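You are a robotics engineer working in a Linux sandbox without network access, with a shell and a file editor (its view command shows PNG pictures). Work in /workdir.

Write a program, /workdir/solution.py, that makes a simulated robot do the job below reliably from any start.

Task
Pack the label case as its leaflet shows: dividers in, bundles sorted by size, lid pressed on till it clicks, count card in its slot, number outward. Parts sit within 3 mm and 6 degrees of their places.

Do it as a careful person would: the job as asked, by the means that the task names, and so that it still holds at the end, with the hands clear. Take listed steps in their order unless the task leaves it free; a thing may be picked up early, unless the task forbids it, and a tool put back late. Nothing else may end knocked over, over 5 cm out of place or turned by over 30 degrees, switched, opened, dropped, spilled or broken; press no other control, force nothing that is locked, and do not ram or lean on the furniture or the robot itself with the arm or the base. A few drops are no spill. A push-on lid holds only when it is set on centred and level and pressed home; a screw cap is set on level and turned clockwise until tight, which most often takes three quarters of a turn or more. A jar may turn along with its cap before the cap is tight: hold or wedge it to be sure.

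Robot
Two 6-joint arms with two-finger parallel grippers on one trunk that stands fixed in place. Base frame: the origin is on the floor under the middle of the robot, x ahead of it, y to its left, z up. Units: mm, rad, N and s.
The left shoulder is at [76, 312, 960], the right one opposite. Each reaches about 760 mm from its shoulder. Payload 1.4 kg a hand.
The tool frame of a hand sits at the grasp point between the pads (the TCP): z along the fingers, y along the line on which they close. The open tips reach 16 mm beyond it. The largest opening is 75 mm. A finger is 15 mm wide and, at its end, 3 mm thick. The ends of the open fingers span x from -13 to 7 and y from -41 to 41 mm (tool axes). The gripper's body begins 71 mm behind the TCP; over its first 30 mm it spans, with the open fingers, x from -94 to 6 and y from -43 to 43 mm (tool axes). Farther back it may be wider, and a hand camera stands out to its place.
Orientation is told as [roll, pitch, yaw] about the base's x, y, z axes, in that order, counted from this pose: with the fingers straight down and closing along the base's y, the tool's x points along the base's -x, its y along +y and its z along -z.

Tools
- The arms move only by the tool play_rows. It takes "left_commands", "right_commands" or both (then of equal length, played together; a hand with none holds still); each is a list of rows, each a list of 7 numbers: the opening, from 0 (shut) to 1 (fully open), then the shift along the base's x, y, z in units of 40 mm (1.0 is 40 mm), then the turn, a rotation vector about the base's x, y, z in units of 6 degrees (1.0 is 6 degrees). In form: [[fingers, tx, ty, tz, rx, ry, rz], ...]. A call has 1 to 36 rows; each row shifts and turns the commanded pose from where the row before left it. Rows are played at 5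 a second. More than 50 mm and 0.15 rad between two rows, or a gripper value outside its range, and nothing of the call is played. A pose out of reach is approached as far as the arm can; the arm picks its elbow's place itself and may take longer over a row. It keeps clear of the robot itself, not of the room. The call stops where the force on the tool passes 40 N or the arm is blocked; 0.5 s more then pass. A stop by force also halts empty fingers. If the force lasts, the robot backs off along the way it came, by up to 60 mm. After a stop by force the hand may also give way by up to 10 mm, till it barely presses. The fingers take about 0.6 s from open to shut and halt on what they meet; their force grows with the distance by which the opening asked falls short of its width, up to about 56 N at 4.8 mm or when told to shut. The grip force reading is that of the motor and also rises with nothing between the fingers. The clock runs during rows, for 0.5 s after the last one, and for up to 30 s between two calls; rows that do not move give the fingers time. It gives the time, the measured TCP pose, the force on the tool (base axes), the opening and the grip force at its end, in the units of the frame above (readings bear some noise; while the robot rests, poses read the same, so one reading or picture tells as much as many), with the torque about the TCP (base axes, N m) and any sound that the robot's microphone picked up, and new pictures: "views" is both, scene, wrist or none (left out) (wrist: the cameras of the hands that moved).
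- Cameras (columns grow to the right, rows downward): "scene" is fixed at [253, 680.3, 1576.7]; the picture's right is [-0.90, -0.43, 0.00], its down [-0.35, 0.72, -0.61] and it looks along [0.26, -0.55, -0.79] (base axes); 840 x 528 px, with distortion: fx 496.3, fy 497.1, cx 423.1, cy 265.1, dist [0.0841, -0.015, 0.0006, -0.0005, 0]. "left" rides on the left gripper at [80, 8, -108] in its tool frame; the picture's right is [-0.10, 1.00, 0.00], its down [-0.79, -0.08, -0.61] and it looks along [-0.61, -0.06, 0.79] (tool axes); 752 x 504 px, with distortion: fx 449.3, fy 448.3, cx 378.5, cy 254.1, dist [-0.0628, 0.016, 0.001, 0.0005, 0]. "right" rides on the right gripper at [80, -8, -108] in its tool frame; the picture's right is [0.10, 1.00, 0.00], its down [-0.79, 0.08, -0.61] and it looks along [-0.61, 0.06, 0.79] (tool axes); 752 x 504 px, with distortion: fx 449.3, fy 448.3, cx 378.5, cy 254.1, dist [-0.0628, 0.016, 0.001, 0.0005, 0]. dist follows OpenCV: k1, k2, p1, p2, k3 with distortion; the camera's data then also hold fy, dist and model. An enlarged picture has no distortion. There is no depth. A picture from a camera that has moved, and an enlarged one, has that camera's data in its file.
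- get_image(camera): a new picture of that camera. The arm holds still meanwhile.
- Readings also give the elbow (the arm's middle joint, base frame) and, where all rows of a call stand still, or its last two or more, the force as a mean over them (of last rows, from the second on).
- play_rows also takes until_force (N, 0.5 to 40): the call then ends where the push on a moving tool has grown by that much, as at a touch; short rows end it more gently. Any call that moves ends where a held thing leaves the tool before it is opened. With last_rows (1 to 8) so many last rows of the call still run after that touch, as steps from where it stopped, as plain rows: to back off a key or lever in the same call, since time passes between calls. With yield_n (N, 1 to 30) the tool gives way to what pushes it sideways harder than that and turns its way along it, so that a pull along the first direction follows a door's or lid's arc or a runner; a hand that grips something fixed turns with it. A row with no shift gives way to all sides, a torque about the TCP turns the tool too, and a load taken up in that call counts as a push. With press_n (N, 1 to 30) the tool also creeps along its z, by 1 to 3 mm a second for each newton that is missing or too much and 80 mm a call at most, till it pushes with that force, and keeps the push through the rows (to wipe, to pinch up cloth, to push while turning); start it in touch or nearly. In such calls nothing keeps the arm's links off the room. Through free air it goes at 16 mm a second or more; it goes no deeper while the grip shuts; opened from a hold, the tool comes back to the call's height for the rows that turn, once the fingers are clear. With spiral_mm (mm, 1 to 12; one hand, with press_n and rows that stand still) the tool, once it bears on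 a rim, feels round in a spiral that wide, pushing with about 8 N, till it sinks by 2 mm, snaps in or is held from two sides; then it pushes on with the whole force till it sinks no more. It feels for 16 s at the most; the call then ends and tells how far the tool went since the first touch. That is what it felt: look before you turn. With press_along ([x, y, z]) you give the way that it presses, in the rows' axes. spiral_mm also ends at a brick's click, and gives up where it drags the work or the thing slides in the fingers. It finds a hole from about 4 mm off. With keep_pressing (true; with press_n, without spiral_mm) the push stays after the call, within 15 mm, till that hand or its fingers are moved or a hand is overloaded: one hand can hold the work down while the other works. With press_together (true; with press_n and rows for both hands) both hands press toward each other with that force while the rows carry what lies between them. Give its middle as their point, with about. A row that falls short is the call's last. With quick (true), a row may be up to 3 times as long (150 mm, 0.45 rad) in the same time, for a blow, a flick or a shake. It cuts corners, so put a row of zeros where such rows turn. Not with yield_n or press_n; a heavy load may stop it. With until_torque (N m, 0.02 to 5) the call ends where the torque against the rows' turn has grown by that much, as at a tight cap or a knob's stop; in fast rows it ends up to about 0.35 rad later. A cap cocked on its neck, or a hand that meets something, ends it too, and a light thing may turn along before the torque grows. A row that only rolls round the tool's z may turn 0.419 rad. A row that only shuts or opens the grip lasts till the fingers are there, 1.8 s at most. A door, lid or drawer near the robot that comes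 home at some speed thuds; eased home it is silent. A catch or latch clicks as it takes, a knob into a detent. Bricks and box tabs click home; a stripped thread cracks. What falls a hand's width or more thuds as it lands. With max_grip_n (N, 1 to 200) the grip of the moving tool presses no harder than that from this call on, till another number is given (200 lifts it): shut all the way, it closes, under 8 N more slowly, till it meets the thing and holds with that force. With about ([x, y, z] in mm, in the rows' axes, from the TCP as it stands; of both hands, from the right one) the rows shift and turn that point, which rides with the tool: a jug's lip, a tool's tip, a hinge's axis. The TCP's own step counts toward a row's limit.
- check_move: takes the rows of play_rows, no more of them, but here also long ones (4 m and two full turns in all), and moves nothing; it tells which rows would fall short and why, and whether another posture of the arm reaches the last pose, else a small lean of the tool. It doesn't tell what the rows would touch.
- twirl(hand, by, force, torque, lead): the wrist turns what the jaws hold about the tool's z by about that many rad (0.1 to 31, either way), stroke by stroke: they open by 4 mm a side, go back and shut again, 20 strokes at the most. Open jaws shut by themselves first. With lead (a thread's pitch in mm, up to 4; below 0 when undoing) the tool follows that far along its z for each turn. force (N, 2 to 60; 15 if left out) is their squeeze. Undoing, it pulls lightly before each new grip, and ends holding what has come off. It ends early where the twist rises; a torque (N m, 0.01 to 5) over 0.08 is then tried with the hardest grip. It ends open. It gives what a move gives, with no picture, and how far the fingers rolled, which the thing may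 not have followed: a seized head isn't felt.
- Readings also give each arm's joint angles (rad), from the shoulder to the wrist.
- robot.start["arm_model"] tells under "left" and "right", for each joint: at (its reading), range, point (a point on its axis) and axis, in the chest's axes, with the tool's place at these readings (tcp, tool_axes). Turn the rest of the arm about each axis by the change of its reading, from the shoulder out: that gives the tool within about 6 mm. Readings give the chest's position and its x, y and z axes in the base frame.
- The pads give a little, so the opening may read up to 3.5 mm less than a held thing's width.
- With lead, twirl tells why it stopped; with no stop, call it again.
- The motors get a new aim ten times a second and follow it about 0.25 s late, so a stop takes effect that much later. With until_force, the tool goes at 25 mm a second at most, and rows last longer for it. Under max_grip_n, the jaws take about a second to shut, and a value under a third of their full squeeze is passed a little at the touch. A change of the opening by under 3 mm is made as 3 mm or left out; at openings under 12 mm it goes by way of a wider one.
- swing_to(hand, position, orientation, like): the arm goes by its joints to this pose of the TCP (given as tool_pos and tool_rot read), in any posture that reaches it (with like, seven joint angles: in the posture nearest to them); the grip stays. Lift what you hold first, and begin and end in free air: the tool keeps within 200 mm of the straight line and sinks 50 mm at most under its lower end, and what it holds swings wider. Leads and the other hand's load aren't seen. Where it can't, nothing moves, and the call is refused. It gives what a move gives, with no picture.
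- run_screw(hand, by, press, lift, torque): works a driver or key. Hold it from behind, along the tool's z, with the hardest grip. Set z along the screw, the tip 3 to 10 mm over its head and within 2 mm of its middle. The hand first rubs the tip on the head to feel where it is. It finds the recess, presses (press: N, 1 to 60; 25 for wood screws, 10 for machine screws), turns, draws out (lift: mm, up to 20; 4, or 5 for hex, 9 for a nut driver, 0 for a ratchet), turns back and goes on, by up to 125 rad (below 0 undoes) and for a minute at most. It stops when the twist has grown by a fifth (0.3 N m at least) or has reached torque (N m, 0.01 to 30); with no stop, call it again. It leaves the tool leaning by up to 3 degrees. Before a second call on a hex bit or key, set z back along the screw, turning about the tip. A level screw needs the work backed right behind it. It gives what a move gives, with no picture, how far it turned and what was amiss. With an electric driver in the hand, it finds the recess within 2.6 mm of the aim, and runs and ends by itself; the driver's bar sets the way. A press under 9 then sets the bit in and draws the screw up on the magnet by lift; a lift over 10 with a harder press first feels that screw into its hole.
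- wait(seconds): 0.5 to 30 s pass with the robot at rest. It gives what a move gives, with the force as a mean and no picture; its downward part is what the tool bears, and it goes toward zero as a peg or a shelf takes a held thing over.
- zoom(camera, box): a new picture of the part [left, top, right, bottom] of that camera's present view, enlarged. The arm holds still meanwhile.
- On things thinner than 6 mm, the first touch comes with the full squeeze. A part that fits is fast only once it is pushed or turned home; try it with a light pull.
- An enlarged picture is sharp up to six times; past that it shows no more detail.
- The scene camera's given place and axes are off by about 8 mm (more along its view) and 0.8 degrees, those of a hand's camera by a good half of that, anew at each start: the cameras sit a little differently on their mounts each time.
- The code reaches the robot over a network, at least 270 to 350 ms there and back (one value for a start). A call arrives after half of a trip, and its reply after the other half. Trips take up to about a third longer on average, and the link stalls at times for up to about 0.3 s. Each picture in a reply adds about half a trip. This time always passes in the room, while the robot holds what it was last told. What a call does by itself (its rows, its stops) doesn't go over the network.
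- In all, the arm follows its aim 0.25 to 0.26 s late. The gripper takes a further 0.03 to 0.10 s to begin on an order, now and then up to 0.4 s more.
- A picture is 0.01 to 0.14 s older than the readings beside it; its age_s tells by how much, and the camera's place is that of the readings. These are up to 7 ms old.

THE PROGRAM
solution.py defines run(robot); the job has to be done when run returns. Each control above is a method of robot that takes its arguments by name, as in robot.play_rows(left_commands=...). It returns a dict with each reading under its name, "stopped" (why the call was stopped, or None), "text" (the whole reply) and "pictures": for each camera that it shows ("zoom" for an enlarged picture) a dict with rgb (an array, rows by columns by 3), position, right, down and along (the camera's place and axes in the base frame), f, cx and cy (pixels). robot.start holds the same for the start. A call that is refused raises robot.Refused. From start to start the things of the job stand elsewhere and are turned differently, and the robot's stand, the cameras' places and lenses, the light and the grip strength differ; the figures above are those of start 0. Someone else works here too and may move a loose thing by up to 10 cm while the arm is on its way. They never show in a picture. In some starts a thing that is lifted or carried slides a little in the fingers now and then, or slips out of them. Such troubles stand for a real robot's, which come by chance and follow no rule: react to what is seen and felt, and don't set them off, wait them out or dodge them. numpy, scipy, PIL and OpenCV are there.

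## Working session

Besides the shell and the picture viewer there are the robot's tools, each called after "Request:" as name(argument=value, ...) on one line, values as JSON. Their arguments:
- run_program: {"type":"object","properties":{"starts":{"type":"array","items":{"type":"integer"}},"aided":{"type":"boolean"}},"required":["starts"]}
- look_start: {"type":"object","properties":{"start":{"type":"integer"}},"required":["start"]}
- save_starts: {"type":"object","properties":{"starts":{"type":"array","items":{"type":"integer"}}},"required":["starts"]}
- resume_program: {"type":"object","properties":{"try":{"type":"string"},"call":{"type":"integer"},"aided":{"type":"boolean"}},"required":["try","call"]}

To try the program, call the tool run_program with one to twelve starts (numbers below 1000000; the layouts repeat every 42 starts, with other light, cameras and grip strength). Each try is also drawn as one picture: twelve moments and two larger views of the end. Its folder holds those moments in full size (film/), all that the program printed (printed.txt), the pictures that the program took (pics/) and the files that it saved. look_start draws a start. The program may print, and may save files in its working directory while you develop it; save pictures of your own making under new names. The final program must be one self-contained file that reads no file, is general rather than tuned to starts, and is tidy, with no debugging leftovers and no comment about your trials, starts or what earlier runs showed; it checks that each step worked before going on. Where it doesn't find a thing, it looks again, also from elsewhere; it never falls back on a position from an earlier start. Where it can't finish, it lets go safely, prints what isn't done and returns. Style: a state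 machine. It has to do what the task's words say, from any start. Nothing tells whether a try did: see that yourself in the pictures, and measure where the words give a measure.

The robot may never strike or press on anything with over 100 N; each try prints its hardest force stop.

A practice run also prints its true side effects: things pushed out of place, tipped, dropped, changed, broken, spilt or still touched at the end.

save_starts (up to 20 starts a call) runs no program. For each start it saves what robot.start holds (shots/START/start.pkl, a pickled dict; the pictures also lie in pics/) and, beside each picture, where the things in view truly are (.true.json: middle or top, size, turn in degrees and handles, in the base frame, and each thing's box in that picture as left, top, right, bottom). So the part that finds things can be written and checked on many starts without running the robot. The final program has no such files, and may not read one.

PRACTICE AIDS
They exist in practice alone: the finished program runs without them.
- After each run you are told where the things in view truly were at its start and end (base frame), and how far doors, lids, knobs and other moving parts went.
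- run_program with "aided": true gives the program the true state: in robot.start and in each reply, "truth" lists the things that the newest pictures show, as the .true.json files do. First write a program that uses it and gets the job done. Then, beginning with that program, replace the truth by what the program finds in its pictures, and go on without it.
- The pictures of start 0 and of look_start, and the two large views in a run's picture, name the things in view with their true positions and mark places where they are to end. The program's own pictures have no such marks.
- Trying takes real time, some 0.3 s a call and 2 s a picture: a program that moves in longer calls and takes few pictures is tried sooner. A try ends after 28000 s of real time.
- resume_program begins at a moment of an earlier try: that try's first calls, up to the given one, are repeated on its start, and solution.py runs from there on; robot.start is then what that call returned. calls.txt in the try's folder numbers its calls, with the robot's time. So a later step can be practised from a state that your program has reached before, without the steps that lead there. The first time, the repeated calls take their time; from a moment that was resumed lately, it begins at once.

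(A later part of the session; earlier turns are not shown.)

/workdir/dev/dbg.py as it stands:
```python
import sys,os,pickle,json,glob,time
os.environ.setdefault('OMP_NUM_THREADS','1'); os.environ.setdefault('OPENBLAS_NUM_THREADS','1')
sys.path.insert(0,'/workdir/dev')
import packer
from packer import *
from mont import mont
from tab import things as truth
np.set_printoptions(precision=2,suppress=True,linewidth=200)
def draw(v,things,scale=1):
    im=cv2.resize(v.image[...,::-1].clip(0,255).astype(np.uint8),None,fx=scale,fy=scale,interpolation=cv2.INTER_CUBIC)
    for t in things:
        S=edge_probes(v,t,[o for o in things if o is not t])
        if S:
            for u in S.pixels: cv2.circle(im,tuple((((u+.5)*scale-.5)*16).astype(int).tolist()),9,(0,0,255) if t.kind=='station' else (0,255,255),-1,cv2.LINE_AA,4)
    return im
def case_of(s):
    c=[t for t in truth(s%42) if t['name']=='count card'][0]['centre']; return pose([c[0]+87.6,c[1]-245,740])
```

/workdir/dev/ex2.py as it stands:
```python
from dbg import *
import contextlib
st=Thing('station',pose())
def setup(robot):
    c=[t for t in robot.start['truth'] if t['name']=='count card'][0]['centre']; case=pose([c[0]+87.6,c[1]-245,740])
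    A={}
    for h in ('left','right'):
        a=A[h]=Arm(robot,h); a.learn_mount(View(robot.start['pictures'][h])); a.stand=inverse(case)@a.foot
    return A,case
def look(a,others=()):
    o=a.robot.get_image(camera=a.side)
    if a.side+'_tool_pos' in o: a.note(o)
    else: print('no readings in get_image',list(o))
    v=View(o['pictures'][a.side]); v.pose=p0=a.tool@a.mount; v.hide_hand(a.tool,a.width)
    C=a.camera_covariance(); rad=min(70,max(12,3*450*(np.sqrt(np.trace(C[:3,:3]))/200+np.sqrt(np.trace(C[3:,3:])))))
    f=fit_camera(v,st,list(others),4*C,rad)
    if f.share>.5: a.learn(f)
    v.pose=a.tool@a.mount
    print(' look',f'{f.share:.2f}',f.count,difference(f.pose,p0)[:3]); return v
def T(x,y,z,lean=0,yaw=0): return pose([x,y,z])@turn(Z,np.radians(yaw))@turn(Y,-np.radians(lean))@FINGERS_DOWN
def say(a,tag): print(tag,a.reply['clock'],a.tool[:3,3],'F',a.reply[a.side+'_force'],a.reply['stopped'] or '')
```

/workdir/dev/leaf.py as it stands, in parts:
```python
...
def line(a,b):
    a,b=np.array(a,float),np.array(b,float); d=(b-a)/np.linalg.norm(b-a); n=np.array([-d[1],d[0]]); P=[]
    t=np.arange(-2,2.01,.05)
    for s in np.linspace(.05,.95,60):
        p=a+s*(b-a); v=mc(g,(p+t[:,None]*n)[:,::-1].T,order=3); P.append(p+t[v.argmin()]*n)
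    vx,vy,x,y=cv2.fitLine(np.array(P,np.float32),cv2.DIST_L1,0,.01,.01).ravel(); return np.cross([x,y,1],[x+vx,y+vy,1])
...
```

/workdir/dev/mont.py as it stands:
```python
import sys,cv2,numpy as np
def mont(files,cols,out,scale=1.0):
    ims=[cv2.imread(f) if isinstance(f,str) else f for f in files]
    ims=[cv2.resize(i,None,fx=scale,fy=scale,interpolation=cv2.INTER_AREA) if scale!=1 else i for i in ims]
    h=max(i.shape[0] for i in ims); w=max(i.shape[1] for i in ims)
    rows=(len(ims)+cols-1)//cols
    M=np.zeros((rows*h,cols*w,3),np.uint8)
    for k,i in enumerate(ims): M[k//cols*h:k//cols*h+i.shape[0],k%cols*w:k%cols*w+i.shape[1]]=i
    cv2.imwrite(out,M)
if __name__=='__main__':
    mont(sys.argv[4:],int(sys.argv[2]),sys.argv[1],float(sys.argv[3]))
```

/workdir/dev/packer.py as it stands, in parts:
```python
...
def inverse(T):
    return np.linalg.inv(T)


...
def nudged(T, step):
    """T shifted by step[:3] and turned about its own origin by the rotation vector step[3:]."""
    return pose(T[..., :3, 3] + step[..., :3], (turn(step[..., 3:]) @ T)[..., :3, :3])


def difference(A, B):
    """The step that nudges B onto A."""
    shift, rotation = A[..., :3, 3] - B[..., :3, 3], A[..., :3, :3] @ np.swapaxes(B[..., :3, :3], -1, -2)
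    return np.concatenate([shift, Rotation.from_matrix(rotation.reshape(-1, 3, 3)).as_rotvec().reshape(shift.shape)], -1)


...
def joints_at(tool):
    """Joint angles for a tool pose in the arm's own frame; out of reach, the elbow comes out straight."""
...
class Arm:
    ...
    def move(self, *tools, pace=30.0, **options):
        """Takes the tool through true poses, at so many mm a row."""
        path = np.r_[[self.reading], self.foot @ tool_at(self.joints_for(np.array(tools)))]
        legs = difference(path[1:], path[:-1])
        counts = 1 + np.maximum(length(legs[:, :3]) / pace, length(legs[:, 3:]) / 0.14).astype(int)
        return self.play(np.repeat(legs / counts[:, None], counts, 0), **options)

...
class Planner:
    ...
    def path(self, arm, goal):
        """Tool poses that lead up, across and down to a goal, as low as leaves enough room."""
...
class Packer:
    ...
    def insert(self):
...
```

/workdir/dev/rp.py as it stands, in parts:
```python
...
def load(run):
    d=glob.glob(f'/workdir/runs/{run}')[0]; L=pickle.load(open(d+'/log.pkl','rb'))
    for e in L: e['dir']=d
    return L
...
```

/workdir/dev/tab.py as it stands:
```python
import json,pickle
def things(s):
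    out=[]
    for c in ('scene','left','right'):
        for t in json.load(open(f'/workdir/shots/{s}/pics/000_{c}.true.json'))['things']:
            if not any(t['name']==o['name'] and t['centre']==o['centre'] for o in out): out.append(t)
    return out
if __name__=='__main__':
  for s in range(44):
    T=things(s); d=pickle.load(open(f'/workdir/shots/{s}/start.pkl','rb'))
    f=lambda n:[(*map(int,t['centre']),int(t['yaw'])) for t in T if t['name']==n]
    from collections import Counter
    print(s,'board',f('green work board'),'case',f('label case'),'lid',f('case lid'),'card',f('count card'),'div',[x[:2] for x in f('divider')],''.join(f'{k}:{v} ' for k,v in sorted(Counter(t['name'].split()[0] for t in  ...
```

View /workdir/start0/pics/000_scene.png

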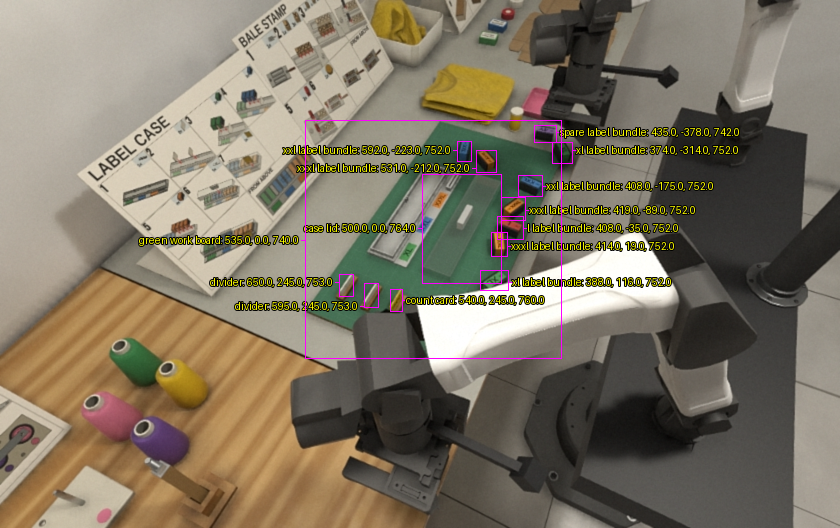

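```bash
cd /workdir && sed -E 's/ +/ /g; s/\[ /[/g' runs/013_start1/out.txt | cut -c1-210 | sed -n 45,175p
```

```text
== carry #22 real 82 cpu 12
 #23 t61.0 l n19 g0 d [30.43 -170.2 19.54] w 2.3 22.4 F [0.4, 0.7, 0.9] 
 L8 #24 tool [-1.73 76.55 68.56] case [0.89 0.08] 0.14 b1.00/84 c0.94/192 h0.40/48 off [-2.42 -0.33 32.74] [-0.04 0.67 -0.16] slide [0. 0. 0.] 0.0 ERR [-0.1 -0.5 -1. ]
== insert #24 real 91 cpu 12
 #25 t63.3 l n4 g0 d [2.11 0.29 -16.83] w 2.3 22.7 F [-0.1, 1.3, -0.2] 
 L9 #26 tool [0.95 77.22 52.05] case [1.29 0.3 ] 0.10 b1.00/60 c0.93/193 h0.41/41 off [-2.98 0.34 14.58] [0.03 8.18 -0.27] slide [3.17 0.17 1.17] 8.0 ERR [-3.2 0.4 -2.1]
 #27 t65.2 l n2 g0 d [-0.11 -0.37 1.49] w 2.3 21.8 F [4.4, -1.9, -1.2] 
 L10 #28 tool [0.74 78.08 50.82] case [1.46 0.39] 0.10 b1.00/61 c1.00/163 h0.47/38 off [3.94 1.04 15.93] [-0.05 -11.44 0.19] slide [-1.82 0.11 -0.2 ] -3.7 ERR [1.9 0.2 -0.8]
 #29 t67.3 l n2 g0 d [-0.15 -0.9 0.42] w 2.3 22.3 F [2.8, -1.3, -0.6] 
 L11 #30 tool [0.9 75.04 52.59] case [1.25 0.5 ] 0.07 b1.00/59 c0.90/202 h0.42/40 off [-3.08 -1.94 15.42] [0.21 8.99 0.18] slide [2.2 0.13 1.14] 6.0 ERR [-1.3 0.4 -2.3]
 #31 t69.2 l n2 g0 d [-0.17 1.91 0.72] w 2.3 21.6 F [2.2, -0.9, -2.5] 
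 L12 #32 tool [-0.59 79.03 51.7 ] case [1.37 0.19] 0.12 b1.00/65 c0.99/185 h0.42/55 off [-2.61 2.06 14. ] [-0.36 2.94 -0.18] slide [3.2 0.07 1.23] 8.1 ERR [-2.8 0.1 -2.7]
 #33 t71.0 l n1 g0 d [1.39 -2.23 1.92] w 2.3 21.7 F [4.9, -2.0, -0.2] 
 L13 #34 tool [0.4 77.4 54.58] case [1.42 0.21] 0.12 b1.00/65 c1.00/156 h0.40/50 off [-0.56 0.53 16.87] [-0.07 -0.04 -0.35] slide [3.2 0.07 1.23] 8.1 ERR [-2.7 0.5 -2.8]
 #35 t73.2 l n4 g0 d [0.32 -0.51 -15.99] w 2.3 22.5 F [1.4, -0.6, 8.0] 
 L14 #36 tool [2.17 76.81 44.96] case [1.54 0.41] 0.08 b1.00/56 c0.96/184 h0.60/48 off [5.35 -0.13 10.29] [0.5 -12.26 0.02] slide [-1.73 0.08 -0.39] -3.9 ERR [2.4 0.1 -0.4]
 #37 t75.7 l n2 g0 d [-1.9 0.54 -8.77] w 2.4 18.8 F [-3.6, 1.0, 10.8] 
 L15 #38 tool [1.81 76.8 41.64] case [1.5 0.27] 0.03 b1.00/48 c0.87/211 h0.56/36 off [-1.69 -0.15 5.04] [0.14 1.69 -0.2 ] slide [1.15 0.04 0.69] -1.8 ERR [-3.6 -0.1 -1.7]
 #39 t77.3 l n1 g0 d [1.08 0.2 -4.02] w 2.4 19.4 F [2.4, -0.9, 17.7] 
 L16 #40 tool [1.42 76.62 41.17] case [1.54 0.03] 0.03 b1.00/47 c0.90/210 h0.73/26 off [-2.17 -0.07 3.66] [-0.22 -2.1 -0. ] slide [1.78 0.22 1.49] -4.3 ERR [-4.1 -0.2 -3. ]
== retry #40 real 130 cpu 13
 #41 t79.4 l n3 g0 d [0. 0.03 14.88] w 2.4 19.2 F [-4.8, 1.2, 0.9] 
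== carry #41 real 133 cpu 13
 #42 t81.2 l n5 g0 d [1.1 0.54 23.66] w 2.4 19.2 F [-4.6, 0.7, 0.7] 
 L17 #43 tool [3.8 76.07 65.29] case [1.2 0.25] 0.11 b1.00/91 c0.96/185 h0.36/42 off [-0.21 -0.65 27.89] [0.32 0.25 -0.06] slide [1.78 0.22 1.49] -4.3 ERR [-4.6 0.4 -2.8]
== insert #43 real 139 cpu 13
 #44 t83.5 l n3 g0 d [0.02 0.8 -11.98] w 2.4 18.8 F [-6.2, 2.0, 0.4] 
 L18 #45 tool [4.03 77.14 53.3 ] case [1.35 0.37] 0.06 b1.00/68 c0.93/203 h0.67/42 off [-2.41 0.13 14.64] [-0.27 6.35 0.2 ] slide [4.17 0.18 2.54] 2.0 ERR [-6.5 0.3 -4.1]
 #46 t85.3 l n1 g0 d [0.09 -0.42 1.83] w 2.4 19.4 F [-5.4, 2.0, 0.0] 
 L19 #47 tool [3.44 78.82 54.03] case [1.51 0.13] 0.10 b1.00/65 c0.99/156 h0.54/46 off [-2.53 2.11 14.3 ] [0.16 4.63 0.11] slide [6. 0.17 2.86] 6.2 ERR [-7.6 0. -6.4]
 #48 t87.0 l n1 g0 d [0.56 -2.12 1.94] w 2.4 19.4 F [4.3, -1.9, -1.1] 
 L20 #49 tool [2.58 76.32 54.94] case [1.61 0.24] 0.09 b1.00/61 c1.00/155 h0.45/51 off [2.72 -0.61 17.19] [-0.07 -11.27 -0.19] slide [1.14 0.09 1.83] -5.3 ERR [-3.2 0.4 -4.5]
 #50 t89.0 l n2 g0 d [0.99 0.96 -1.71] w 2.4 18.9 F [-6.7, 1.7, 0.2] 
 L21 #51 tool [5.34 75.25 54.7 ] case [1.35 0.47] 0.05 b1.00/72 c0.94/178 h0.48/42 off [1.43 -1.7 16.96] [0.33 -0. -0.13] slide [1.44 0.2 1.87] -4.7 ERR [-3.7 0.6 -3.7]
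 #52 t90.9 l n1 g0 d [-1.46 1.87 -1.1 ] w 2.4 18.7 F [6.8, -2.5, -1.2] 
 L22 #53 tool [1.51 78.13 51.8 ] case [1.35 0.41] 0.08 b1.00/67 c0.91/222 h0.74/53 off [-2.36 1.07 14.08] [0.08 0.02 -0.37] slide [1.28 0.1 1.87] -5.0 ERR [-3.5 0.3 -3.6]
 #54 t92.7 l n1 g0 d [2.23 -0.98 1.84] w 2.4 19.2 F [6.2, -1.4, -1.1] 
 L23 #55 tool [3.81 77.5 54.86] case [1.33 0.24] 0.12 b1.00/75 c0.94/200 h0.65/43 off [-3.03 0.5 16.22] [-0.61 7.54 0.5 ] slide [4.4 0.17 2.56] 2.6 ERR [-7.3 0.5 -4.5]
 #56 t94.8 l n3 g0 d [-0.01 -0.96 -14.54] w 2.4 19.2 F [3.9, -1.1, 5.4] 
 L24 #57 tool [4.17 75.62 42.09] case [1.69 -0.48] 0.01 b1.00/49 c0.98/187 h0.44/39 off [2.31 -0.55 4.38] [0.04 -6.97 0.12] slide [1.54 0.04 1.65] -4.7 ERR [-3.4 -0.2 -4.3]
 #58 t96.5 l n1 g0 d [-0.09 0.78 -3.71] w 2.4 19.1 F [-1.9, 1.6, 4.4] 
 L25 #59 tool [6.96 76.33 43.24] case [1.57 0.41] 0.03 b1.00/47 c0.93/182 h0.49/51 off [3.17 -0.56 5.62] [0.48 -1.21 -0.13] slide [1.39 0.08 1.71] -5.0 ERR [-3.7 0.6 -3.1]
 #60 t98.4 l n2 g0 d [-2.91 0.83 -4.78] w 2.5 19.4 F [3.9, -1.7, 11.1] 
 L26 #61 tool [5.39 76.97 41.67] case [1.55 0.75] 0.03 b1.00/46 c0.92/200 h0.39/41 off [1.36 -0.52 4.08] [-0.21 -0.55 -0.04] slide [1.39 0.08 1.71] -5.0 ERR [-4.5 1. -3.6]
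== retry #61 real 180 cpu 15
 #62 t100.5 l n3 g0 d [0. 0.03 14.89] w 2.4 19.6 F [-2.3, 1.0, -0.7] 
== carry #62 real 183 cpu 15
 #63 t102.2 l n4 g0 d [1.66 -1.49 21.48] w 2.4 18.7 F [-3.2, 0.9, 0.7] 
 L27 #64 tool [5.51 77.05 69.85] case [1.13 0.21] 0.10 b1.00/99 c0.97/175 h0.30/40 off [1.76 0.14 32.29] [-0.08 0.12 -0.06] slide [1.39 0.08 1.71] -5.0 ERR [-4.7 0.2 -3.4]
== insert #64 real 188 cpu 15
 #65 t104.5 l n4 g0 d [-1.93 -0.16 -16.37] w 2.4 18.7 F [6.5, -2.4, -1.4] 
 L28 #66 tool [1.55 78.31 51.34] case [1.31 0.14] 0.10 b1.00/70 c0.89/223 h0.53/51 off [-2.49 1.44 14.61] [0.1 3.73 0.29] slide [1.24 -0.03 0.91] -1.9 ERR [-4.7 0.4 -3.1]
 #67 t106.2 l n1 g0 d [1.13 -1.49 1.56] w 2.4 18.8 F [7.2, -1.7, -1.1] 
 L29 #68 tool [2.57 76.73 54.21] case [1.41 0.04] 0.09 b1.00/62 c0.93/185 h0.57/42 off [-2.98 -0.05 15.42] [-0.38 2.93 0.01] slide [4.11 0.17 2.5 ] 0.8 ERR [-7.1 -0.2 -5.3]
 #69 t107.8 l n1 g0 d [1.74 -0.15 0.71] w 2.4 19.0 F [2.1, -1.1, -1.0] 
 L30 #70 tool [4.76 76.5 54.65] case [1.56 0.24] 0.08 b1.00/59 c0.97/159 h0.52/46 off [-2.73 -0.31 14.61] [0.02 6.9 -0.29] slide [7.25 0.17 3. ] 7.9 ERR [-9.7 0.7 -6.1]
 #71 t109.5 l n1 g0 d [-0.28 0.26 1.86] w 2.4 19.0 F [2.5, 0.2, 0.1] 
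 L31 #72 tool [3.67 76.54 55.96] case [1.67 0.22] 0.08 b1.00/62 c0.96/160 h0.35/51 off [-1.04 -0.21 15.37] [0.21 0.01 0.13] slide [7.25 0.17 3. ] 7.9 ERR [-8.9 0.8 -8.3]
 #73 t111.2 l n1 g0 d [0.94 0.34 0.52] w 2.4 19.2 F [-1.6, 0.6, -0.2] 
 L32 #74 tool [4.21 75.55 57.25] case [1.75 0.53] 0.07 b1.00/61 c0.95/155 h0.30/40 off [-0.62 -1.66 16.66] [-0.17 0.07 0.01] slide [7.25 0.17 3. ] 7.9 ERR [-8.4 0.7 -8. ]
 #75 t113.0 l n1 g0 d [0.49 1.62 -0.79] w 2.4 19.1 F [-5.3, 2.5, 0.9] 
 L33 #76 tool [5.86 76.16 57.78] case [1.73 0.38] 0.09 b1.00/62 c0.99/147 h0.31/51 off [1.19 -0.78 17.18] [0.1 -0.21 0.06] slide [7.25 0.17 3. ] 7.9 ERR [-8.6 0.4 -7.5]
 #77 t115.3 l n4 g0 d [-1.37 0.89 -16.3 ] w 2.4 18.9 F [2.9, -1.6, 4.5] 
 L34 #78 tool [4.66 77.42 43.45] case [1.91 1.05] 0.06 b1.00/51 c1.00/167 h0.24/51 off [-0.16 -0.18 2.83] [0.11 -0.37 -0.05] slide [7.25 0.17 3. ] 7.9 ERR [-8.7 1.7 -7.9]
 #79 t117.0 l n1 g0 d [0.2 0.28 -1.9 ] w 2.4 18.6 F [-2.9, 0.6, 4.3] 
 L35 #80 tool [5.01 77.67 43.41] case [1.88 1.11] 0.05 b1.00/50 c0.99/167 h0.24/51 off [0.08 -0.13 2.82] [-0.21 -0.04 0.02] slide [7.25 0.17 3. ] 7.9 ERR [-8.5 0.8 -7.9]
 #81 t118.7 l n1 g0 d [-0.18 0.07 -1.86] w 2.4 19.1 F [-3.7, 1.2, 7.5] 
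 L36 #82 tool [5.5 76.82 43.36] case [1.87 0.32] 0.04 b1.00/51 c0.99/165 h0.24/51 off [0.37 -0.16 2.79] [-0.15 0.38 0. ] slide [7.25 0.17 3. ] 7.9 ERR [-8.2 -0. -7.9]
== retry #82 real 226 cpu 17
 #83 t120.8 l n3 g0 d [0.06 0.02 14.94] w 2.4 18.8 F [1.7, -0.4, -1.0] 
== carry #83 real 229 cpu 17
 #84 t122.5 l n4 g0 d [1.24 -0.88 21.45] w 2.4 18.8 F [1.6, -0.7, -0.9] 
 L37 #85 tool [4.5 78.07 72.58] case [1.54 0.04] 0.13 b1.00/72 c0.99/132 h0.27/51 off [-0.03 1.47 31.99] [0.11 0.02 0.04] slide [7.25 0.17 3. ] 7.9 ERR [-9.1 0.3 -7.7]
== insert #85 real 233 cpu 17
 #86 t124.8 l n4 g0 d [-0.22 -1.38 -16.12] w 2.4 19.2 F [-0.6, -0.1, 0.8] 
 L38 #87 tool [5.48 77.15 58.56] case [1.74 0.09] 0.09 b1.00/63 c1.00/151 h0.31/51 off [0.78 0.49 17.96] [0.07 -0.14 -0.09] slide [7.25 0.17 3. ] 7.9 ERR [-9. 0.4 -7.7]
 #88 t126.6 l n1 g0 d [-0.83 -0.42 -2.08] w 2.4 19.1 F [0.3, 1.0, 0.1] 
 L39 #89 tool [3.91 76.57 55.71] case [1.74 0.15] 0.08 b1.00/61 c0.94/160 h0.35/51 off [-0.83 -0.14 15.11] [0.08 -0.08 -0.14] slide [7.25 0.17 3. ] 7.9 ERR [-8.6 -0.2 -7.6]
 #90 t128.3 l n1 g0 d [0.8 0.21 0.79] w 2.4 18.6 F [3.4, -2.3, -0.9] 
 L40 #91 tool [3.72 76.66 55.08] case [1.74 0.22] 0.07 b1.00/61 c1.00/151 h0.35/51 off [-1.05 -0.11 14.49] [0.09 -0.04 -0.15] slide [7.25 0.17 3. ] 7.9 ERR [-8.8 -0.1 -8.2]
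 #92 t130.1 l n1 g0 d [1.01 0.19 1.42] w 2.4 18.5 F [-3.9, 1.6, 0.2] 
 L41 #93 tool [6.31 75.87 58.48] case [1.85 0.84] 0.07 b0.97/60 c0.99/147 h0.29/51 off [1.33 -1.65 17.89] [-0.17 0.17 -0.06] slide [7.25 0.17 3. ] 7.9 ERR [-8.3 1. -7.8]
 #94 t131.8 l n1 g0 d [-1.51 1.61 -2.02] w 2.4 18.6 F [6.5, -1.4, 0.0] 
 L42 #95 tool [2.9 77.04 53.67] case [1.82 0.56] 0.04 b1.00/61 c0.94/171 h0.33/42 off [-2.18 -0.15 13.09] [-0.08 0.42 -0.02] slide [7.25 0.17 3. ] 7.9 ERR [-8.8 0.2 -7.6]
 #96 t133.5 l n1 g0 d [1.96 0.14 2.86] w 2.4 18.8 F [-0.6, 0.0, -0.8] 
 L43 #97 tool [5.56 77.24 56.65] case [1.74 0.4 ] 0.05 b1.00/63 c1.00/153 h0.31/51 off [0.78 0.32 16.05] [0.2 -0.1 0.09] slide [7.25 0.17 3. ] 7.9 ERR [-8.9 0.5 -7.6]
 #98 t135.8 l n4 g0 d [-0.98 -0.18 -15.13] w 2.4 18.9 F [-0.2, -0.8, 1.0] 
 L44 #99 tool [5.19 76.77 44.91] case [1.93 0.54] 0.03 b1.00/51 c0.97/166 h0.27/51 off [0.22 -0.44 4.31] [-0.15 -0.14 0.03] slide [7.25 0.17 3. ] 7.9 ERR [-8.3 0.9 -8.4]
 #100 t137.5 l n1 g0 d [-0.28 0.41 -3.35] w 2.4 18.2 F [-0.4, -0.5, 4.2] 
 L45 #101 tool [5.27 76.83 43.43] case [1.9 0.63] 0.03 b1.00/51 c0.99/166 h0.24/51 off [0.35 -0.48 2.82] [-0.17 -0.17 0.02] slide [7.25 0.17 3. ] 7.9 ERR [-8.2 1. -7.9]
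 #102 t139.2 l n1 g0 d [-0.39 0.44 -1.87] w 2.4 19.2 F [-2.6, 0.8, 5.7] 
 L46 #103 tool [5.65 76.69 43.38] case [1.92 0.6 ] 0.04 b1.00/50 c0.99/165 h0.24/51 off [0.57 -0.53 2.79] [-0.03 0.14 0.03] slide [7.25 0.17 3. ] 7.9 ERR [-9. 0.9 -7.9]
== retry #103 real 269 cpu 18
 #104 t141.4 l n3 g0 d [0.07 0.01 14.94] w 2.4 19.0 F [-0.6, 1.0, -1.1] 
== carry #104 real 272 cpu 18
 #105 t143.0 l n4 g0 d [0.74 0.39 21.31] w 2.4 19.4 F [1.7, -1.5, 0.6] 
 L47 #106 tool [4.16 77.6 73.53] case [1.66 0.33] 0.10 b1.00/73 c0.96/138 h0.27/51 off [-0.59 0.63 32.94] [-0.07 0.17 -0.01] slide [7.25 0.17 3. ] 7.9 ERR [-8.5 0.8 -7.8]
== insert #106 real 277 cpu 19
 #107 t145.3 l n4 g0 d [0.27 -0.63 -17.06] w 2.4 18.8 F [-1.8, 0.9, 0.1] 
 L48 #108 tool [6.05 78.13 58.13] case [1.76 0.08] 0.09 b1.00/67 c0.99/146 h0.29/51 off [1.27 1.56 17.53] [0.28 -0.01 0.11] slide [7.25 0.17 3. ] 7.9 ERR [-8.5 0.4 -8.2]
 #109 t147.2 l n1 g0 d [-1.38 -1.41 -1.64] w 2.4 19.3 F [2.7, -1.5, -1.1] 
 L49 #110 tool [3.77 78.15 53.21] case [1.78 0.11] 0.08 b1.00/61 c0.97/154 h0.39/51 off [-1. 1.56 12.61] [0.27 -0.14 0.05] slide [7.25 0.17 3. ] 7.9 ERR [-8.7 0.5 -8.1]
 #111 t148.8 l n1 g0 d [1.01 -1.41 3.33] w 2.4 18.7 F [-2.9, 1.2, -0.7] 
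 L50 #112 tool [6.28 76.19 58.18] case [1.77 0.15] 0.08 b1.00/61 c0.99/147 h0.31/51 off [1.6 -0.62 17.57] [-0.13 -0.29 -0.06] slide [7.25 0.17 3. ] 7.9 ERR [-9.1 0.3 -8.1]
 #113 t150.4 l n1 g0 d [-1.58 0.6 -1.72] w 2.4 18.4 F [1.1, -0.3, -0.4] 
 L51 #114 tool [4.51 76.92 57.18] case [1.74 0.25] 0.06 b1.00/63 c1.00/147 h0.33/51 off [-0.31 0.06 16.58] [-0.01 0.03 -0.06] slide [7.25 0.17 3. ] 7.9 ERR [-9.1 0.1 -8.1]
 #115 t152.7 l n4 g0 d [0.06 -0.02 -15.64] w 2.4 18.4 F [2.3, -0.2, 4.8] 
 L52 #116 tool [5.07 76.13 43.39] case [1.87 -0.36] -0.01 b1.00/50 c0.94/175 h0.24/51 off [0.01 -0.11 2.8 ] [-0. 0.09 -0.06] slide [7.25 0.17 3. ] 7.9 ERR [-8.5 -0.7 -7.9]
 #117 t154.4 l n1 g0 d [-0.15 0.15 -1.82] w 2.4 18.9 F [1.7, -1.3, 5.5] 
 L53 #118 tool [5.04 76.21 43.38] case [1.88 -0.27] -0.02 b1.00/51 c0.96/172 h0.24/51 off [0.03 -0.15 2.78] [-0.07 -0.09 -0.06] slide [7.25 0.17 3. ] 7.9 ERR [-8.5 0.4 -7.9]
 #119 t156.3 l n1 g0 d [-0.1 0.15 -1.82] w 2.4 18.9 F [-5.2, 1.7, 4.7] 
 L54 #120 tool [5.18 75.99 43.4 ] case [1.9 -0.4] -0.01 b1.00/50 c0.98/170 h0.24/51 off [0.18 -0.26 2.8 ] [-0.09 -0.15 0.22] slide [7.25 0.17 3. ] 7.9 ERR [-8.3 0.1 -7.9]
== retry #120 real 307 cpu 20
 #121 t158.4 l n3 g0 d [0.07 0.01 14.94] w 2.4 18.8 F [1.4, 0.4, 0.0] 
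== carry #121 real 310 cpu 20
 #122 t160.1 l n4 g0 d [1.24 -0.12 21.41] w 2.4 19.1 F [0.2, -0.5, 1.1] 
 L55 #123 tool [5.07 76.43 75.25] case [1.62 0.08] 0.09 b1.00/73 c0.98/133 h0.29/51 off [0.41 -0.28 34.66] [-0.03 0.05 0.19] slide [7.25 0.17 3. ] 7.9 ERR [-8.5 0.6 -8. ]
== insert #123 real 314 cpu 20
 #124 t162.4 l n4 g0 d [-0.68 0.31 -18.8 ] w 2.4 18.6 F [-0.1, 0.5, 1.5] 
 L56 #125 tool [4.57 77.16 56.58] case [1.8 0.29] 0.04 b1.00/62 c1.00/155 h0.35/51 off [-0.39 0.32 15.99] [0.1 0.14 -0.13] slide [7.25 0.17 3. ] 7.9 ERR [-9. 0.4 -7.7]
 #126 t164.7 l n4 g0 d [0.1 -0.23 -15.02] w 2.4 18.8 F [-3.4, 3.0, 4.5] 
 L57 #127 tool [5.04 75.74 43.37] case [1.88 -0.93] -0.02 b1.00/51 c0.99/166 h0.24/51 off [-0.08 0.13 2.79] [0.12 0.14 -0.16] slide [7.25 0.17 3. ] 7.9 ERR [-8.6 -1. -7.9]
 #128 t166.4 l n1 g0 d [-0.08 -0.04 -1.8 ] w 2.4 19.1 F [1.4, 0.3, 7.6] 
 L58 #129 tool [5.08 75.63 43.24] case [1.91 -1.01] -0.04 b1.00/50 c0.99/170 h0.24/51 off [0.13 0.04 2.63] [0.02 -0.37 0.09] slide [7.25 0.17 3. ] 7.9 ERR [-8.3 -1.2 -8.1]
== release #129 real 328 cpu 21
 #130 t168.9 l n2 g13 d [0. 0. 0.] w 13.4 0.1 F [0.1, -0.6, 0.8] 
 #131 t170.3 l n3 g13 d [0.08 0. 14.95] w 13.4 0.0 F [0.5, 0.0, -0.8] 
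 #132 t171.6 l n2 g13 d [0.28 -0.03 35.01] w 13.4 0.0 F [-0.6, 0.2, -2.6] 
== verify #132 real 334 cpu 21
 L59 #133 tool [3.67 76.9 85.73] case [1.53 -0.06] 0.12 b0.97/95 c0.96/128
 again divider True 0.64/47 at [1.36 76.46 15.87] [-1. -0. 0.] moved [-0.02 -0.28 -0.43] [-1.3 -0.2 0.1] ERR [-8. -0.5 -9.1]
```

```bash
cd /workdir && python3 dev/rp.py 013_start3 c 15 16 17 18 && nproc && free -g
```

```text
2
               total        used        free      shared  buff/cache   available
Mem:               3           0           3           0           0           3
Swap:              0           0           0
```

View /workdir/pics/m1.png

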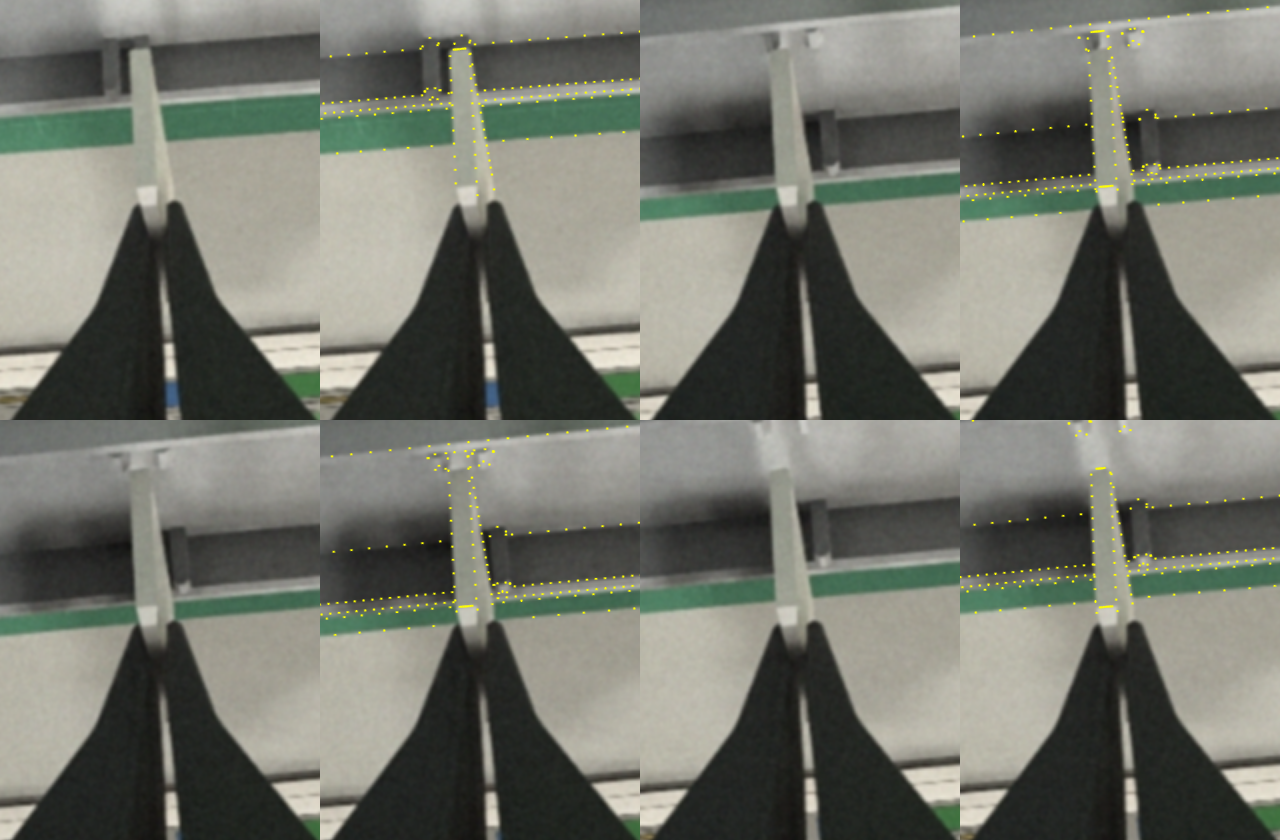

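```bash
cd /workdir && ls runs/010_start0 runs/011_start0 runs/011_start1; head -c 5000 runs/011_start1/out.txt 2>/dev/null || head -c 5000 runs/011_start1/printed.txt; python3 - <<'E'
import pickle
s=pickle.load(open('/workdir/shots/1/start.pkl','rb'))
print(s['text'][:1500] if 'text' in s else list(s))
E
```

```text
runs/010_start0:
calls.txt
film
film.png
out.txt
pics
printed.txt
solution.py

runs/011_start0:
calls.txt
film
film.png
out.pkl
pics
printed.txt
solution.py

runs/011_start1:
calls.txt
film
film.png
out.pkl
pics
printed.txt
solution.py
clock: 0.0
left_tool_pos: [293.5, 159.0, 989.2]
left_tool_rot: [-0.003, 0.002, -0.002]
left_force: [-0.1, 0.3, 0.6]
left_wrist_torque: [0.01, 0.01, 0.02]
left_grip_width: 75.0
left_grasp_force: 0.1
left_joint angles: [0.468, 0.148, 0.0, 1.63, 1.363, 1.567, 0.466]
left_elbow: [112.1, 273.0, 1220.9]
right_tool_pos: [262.8, -72.4, 987.1]
right_tool_rot: [0.007, 0.0, 0.002]
right_force: [-0.5, -0.5, -0.6]
right_wrist_torque: [0.0, 0.04, 0.0]
right_grip_width: 75.0
right_grasp_force: 0.0
right_joint angles: [0.742, 0.239, 0.0, 1.527, 1.37, 1.566, 0.74]
right_elbow: [121.0, -243.8, 1216.0]
chest position: [0.0, -0.1, 960.1]
chest axes: [[1.0, 0.0004, 0.0], [-0.0004, 1.0, 0.0], [0.0, 0.0, 1.0]]
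```

```bash
cd /workdir && cat > solution.py <<'E'
import sys; sys.path.insert(0,'/workdir/dev')
from ex2 import *
def run(robot):
    A,case=setup(robot); a=A['left']; log=[]; rng=np.random.default_rng(1)
    far=case[0,3]>600; cmd=[a.reading.copy()]
    op=a.play
    def play(steps,tag='',**kw):
        steps=np.array(steps,float); r=op(steps,**kw)
        for s in steps: cmd[0]=nudged(cmd[0],s)
        log.append(dict(tag=tag,steps=steps,cmd=cmd[0],read=a.reading,q=a.reply['left_joint angles'],F=a.reply['left_force'],t=a.reply['clock'],foot=a.foot)); return r
    a.play=play
    a.move(T(-60,70,130,45 if far else 20),T(0,70,85,45 if far else 20))
    v=lambda x,y,z:[x,y,z,0,0,0]
    for _ in range(4): play([v(0,0,0)],'rest')
    for ax in np.eye(3):
        for s in [1]*6+[-1]*10+[1]*4: play([v(*ax*s)],'ramp')
    def targets(n):
        p=np.r_[np.zeros((1,3)),rng.normal(0,1.2,(n,3)),np.zeros((1,3))]; return np.diff(p,axis=0)
    for d in targets(20): play([v(*d)],'rand')
    for d in targets(20): play([v(*(d+8*Z)),v(0,0,-4),v(0,0,-4)],'hop')
    for d in targets(20): play([v(*(d+[0,5,10])),v(0,0,0),v(0,-2.5,-5),v(0,-1.5,-3),v(0,-1,-2)],'hop2')
    for d in targets(20):
        w=np.array([1,1,1.]); amp=[5,-4,3,-2,1,0]; play([v(*(w*k+d*(i==0))) for i,k in enumerate(np.diff([0]+amp))],'dither')
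    pickle.dump(log,open('out.pkl','wb'))
E
```

```text
(no output)
```

Request:
run_program(starts=[1,3], aided=true)

```text
start 1: the program ran to its end; ended at 205 s after 149 calls; force stops 0; side effects: none; picture: runs/014_start1/film.png
truly, at the start (base frame, mm): divider middle [550.0, 295.0, 753.0], turned 0.0 degrees; divider middle [495.0, 295.0, 753.0], turned 0.0 degrees; xxl label bundle middle [342.0, 333.0, 752.0], turned 125.0 degrees; xxxl label bundle middle [351.0, 268.0, 752.0], turned -110.0 degrees; xl label bundle middle [308.0, 155.0, 752.0], turned -85.0 degrees; xxxl label bundle middle [272.0, 104.0, 752.0], turned -95.0 degrees; xxxl label bundle middle [316.0, -70.0, 752.0], turned -129.0 degrees; xxl label bundle middle [308.0, -125.0, 752.0], turned -99.0 degrees; xl label bundle middle [353.0, -269.0, 752.0], turned -135.0 degrees; xxxl label bundle middle [398.0, -144.0, 752.0], turned 76.0 degrees; xxl label bundle middle [476.0, -234.0, 752.0], turned -32.0 degrees; count card middle [440.0, 295.0, 760.0], turned -90.0 degrees; case lid middle [400.0, 50.0, 764.0], turned -90.0 degrees; l label bundle middle [308.0, 15.0, 752.0], turned -94.0 degrees; green work board middle [435.0, 50.0, 740.0], turned -90.0 degrees; label case middle [513.0, 50.0, 748.0], turned -90.0 degrees
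truly, at the end (base frame, mm): divider middle [550.0, 295.0, 753.0], turned 0.0 degrees; divider middle [495.0, 295.0, 753.0], turned 0.0 degrees; xxl label bundle middle [342.0, 333.0, 752.0], turned 125.0 degrees; xxxl label bundle middle [351.0, 268.0, 752.0], turned -110.0 degrees; xl label bundle middle [308.0, 155.0, 752.0], turned -85.0 degrees; xxxl label bundle middle [272.0, 104.0, 752.0], turned -95.0 degrees; xxxl label bundle middle [316.0, -70.0, 752.0], turned -129.0 degrees; xxl label bundle middle [308.0, -125.0, 752.0], turned -99.0 degrees; xl label bundle middle [353.0, -269.0, 752.0], turned -135.0 degrees; xxxl label bundle middle [398.0, -144.0, 752.0], turned 76.0 degrees; xxl label bundle middle [476.0, -234.0, 752.0], turned -32.0 degrees; count card middle [440.0, 295.0, 760.0], turned -90.0 degrees; case lid middle [400.0, 50.0, 764.0], turned -90.0 degrees; label case middle [513.0, 50.0, 748.0], turned -90.0 degrees; green work board middle [435.0, 50.0, 740.0], turned -90.0 degrees; l label bundle middle [308.0, 15.0, 752.0], turned -94.0 degrees

start 3: the program ran to its end; ended at 206 s after 149 calls; force stops 0; side effects: none; picture: runs/014_start3/film.png
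truly, at the start (base frame, mm): divider middle [650.0, 295.0, 753.0], turned 0.0 degrees; divider middle [595.0, 295.0, 753.0], turned 0.0 degrees; xxl label bundle middle [440.0, 295.0, 752.0], turned -92.0 degrees; xxxl label bundle middle [402.0, 225.0, 752.0], turned -83.0 degrees; xl label bundle middle [408.0, 155.0, 752.0], turned -85.0 degrees; xxxl label bundle middle [415.0, 101.0, 752.0], turned -70.0 degrees; xxxl label bundle middle [393.0, -95.0, 752.0], turned 158.0 degrees; xxl label bundle middle [431.0, -166.0, 752.0], turned -92.0 degrees; xl label bundle middle [371.0, -239.0, 752.0], turned -19.0 degrees; xxxl label bundle middle [513.0, -202.0, 752.0], turned 83.0 degrees; xxl label bundle middle [588.0, -185.0, 752.0], turned 35.0 degrees; count card middle [540.0, 295.0, 760.0], turned -90.0 degrees; case lid middle [500.0, 50.0, 764.0], turned -90.0 degrees; l label bundle middle [408.0, 15.0, 752.0], turned -94.0 degrees; green work board middle [535.0, 50.0, 740.0], turned -90.0 degrees; spare label bundle middle [435.0, -328.0, 742.0], turned -84.0 degrees
truly, at the end (base frame, mm): divider middle [650.0, 295.0, 753.0], turned 0.0 degrees; divider middle [595.0, 295.0, 753.0], turned 0.0 degrees; xxl label bundle middle [440.0, 295.0, 752.0], turned -92.0 degrees; xxxl label bundle middle [402.0, 225.0, 752.0], turned -83.0 degrees; xl label bundle middle [408.0, 155.0, 752.0], turned -85.0 degrees; xxxl label bundle middle [415.0, 101.0, 752.0], turned -70.0 degrees; xxxl label bundle middle [393.0, -95.0, 752.0], turned 158.0 degrees; xxl label bundle middle [431.0, -166.0, 752.0], turned -92.0 degrees; xl label bundle middle [371.0, -239.0, 752.0], turned -19.0 degrees; xxxl label bundle middle [513.0, -202.0, 752.0], turned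 83.0 degrees; xxl label bundle middle [588.0, -185.0, 752.0], turned 35.0 degrees; count card middle [540.0, 295.0, 760.0], turned -90.0 degrees; case lid middle [500.0, 50.0, 764.0], turned -90.0 degrees; label case middle [613.0, 50.0, 748.0], turned -90.0 degrees; green work board middle [535.0, 50.0, 740.0], turned -90.0 degrees; l label bundle middle [408.0, 15.0, 752.0], turned -94.0 degrees
```

```bash
cd /workdir && python3 -c "import matplotlib" ; cat > dev/plot.py <<'E'
import cv2,numpy as np,os
def plot(panels,marks=(),W=1500,H=150,out='/workdir/pics/m1.png'):
    ims=[]
    for name,series in panels:
        im=np.full((H,W,3),255,np.uint8); lo=min(map(np.min,series)); hi=max(map(np.max,series))+1e-9; n=len(series[0])
        for m in marks: cv2.line(im,(int(m*W/n),0),(int(m*W/n),H),(180,180,180))
        for s,c in zip(series,[(255,0,0),(0,0,255),(0,150,0),(0,0,0)]):
            p=np.c_[np.arange(n)*W/n,H-5-(np.array(s)-lo)/(hi-lo)*(H-10)].astype(np.int32); cv2.polylines(im,[p],False,c,1,cv2.LINE_AA)
            for q in p: cv2.circle(im,tuple(q.tolist()),2,c,-1)
        cv2.putText(im,f'{name} {lo:.2f}..{hi:.2f}',(3,12),0,.45,(0,0,0)); im[-1]=0; ims.append(im)
    if os.path.exists(out): os.remove(out)
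    cv2.imwrite(out,np.vstack(ims))
E
cat > dev/a3.py <<'E'
from dbg import *
from plot import plot
L=pickle.load(open(f'/workdir/runs/{sys.argv[1]}/out.pkl','rb'))
cmd=np.array([e['cmd'] for e in L]); rd=np.array([e['read'] for e in L]); f=inverse(L[0]['foot'])
marks=[i for i in range(1,len(L)) if L[i]['tag']!=L[i-1]['tag']]
qc,qr=joints_at(f@cmd),joints_at(f@rd)
P=[('xyz'[k],[cmd[:,k,3]-cmd[:,k,3].mean(),rd[:,k,3]-rd[:,k,3].mean()]) for k in range(3)]
P+=[(f'q{k} mrad off {1000*(qr-qc)[:,k].mean():.1f}',[1000*(qc[:,k]-qc[:,k].mean()),1000*(qr[:,k]-qr[:,k].mean())]) for k in range(5)]
plot(P,marks,H=130)
for tag in dict.fromkeys(e['tag'] for e in L):
    i=[k for k,e in enumerate(L) if e['tag']==tag][1:]
    if i: d=difference(rd[i],cmd[i]); print(tag,d.mean(0)[:3],d.std(0)[:3],np.degrees(d.mean(0)[3:]),np.degrees(d.std(0)[3:]))
E
python3 dev/a3.py 014_start3; python3 dev/a3.py 014_start1
```

```text
rest [-2.4  0.4  0.9] [0. 0. 0.] [ 0.16 -0.09  0.28] [0. 0. 0.]
ramp [-0.19  0.12 -0.16] [0.59 0.5  1.07] [0.22 0.02 0.08] [0.06 0.16 0.13]
rand [-0.48 -0.37 -0.34] [0.38 0.34 1.04] [0.23 0.03 0.04] [0.06 0.15 0.1 ]
hop [-0.59 -0.12  0.89] [0.4  0.59 0.57] [0.22 0.02 0.03] [0.03 0.05 0.06]
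hop2 [-0.71  0.33  0.38] [0.47 0.35 0.67] [ 0.26  0.11 -0.14] [0.04 0.07 0.04]
dither [-0.3  -0.14  0.01] [0.45 0.33 0.88] [ 0.2  -0.03  0.02] [0.04 0.09 0.04]
rest [0.4 0.1 0.4] [0. 0. 0.] [ 0.   -0.28  0.11] [0. 0. 0.]
ramp [ 0.21 -0.03 -0.05] [0.64 0.71 0.95] [0.01 0.01 0.  ] [0.1  0.14 0.1 ]
rand [-0.36 -0.39 -0.15] [0.58 0.49 0.77] [-0.05  0.03 -0.03] [0.06 0.13 0.08]
hop [-0.6  -0.44  0.73] [0.49 0.46 0.66] [-0.05  0.03 -0.04] [0.05 0.05 0.09]
hop2 [-0.58 -0.3   0.49] [0.48 0.75 0.68] [-0.12  0.11 -0.15] [0.03 0.06 0.03]
dither [-0.26 -0.43 -0.43] [0.78 0.48 0.88] [-0.07  0.05 -0.05] [0.06 0.09 0.04]Traceback (most recent call last):
  File "<string>", line 1, in <module>
    import matplotlib
ModuleNotFoundError: No module named 'matplotlib'
```

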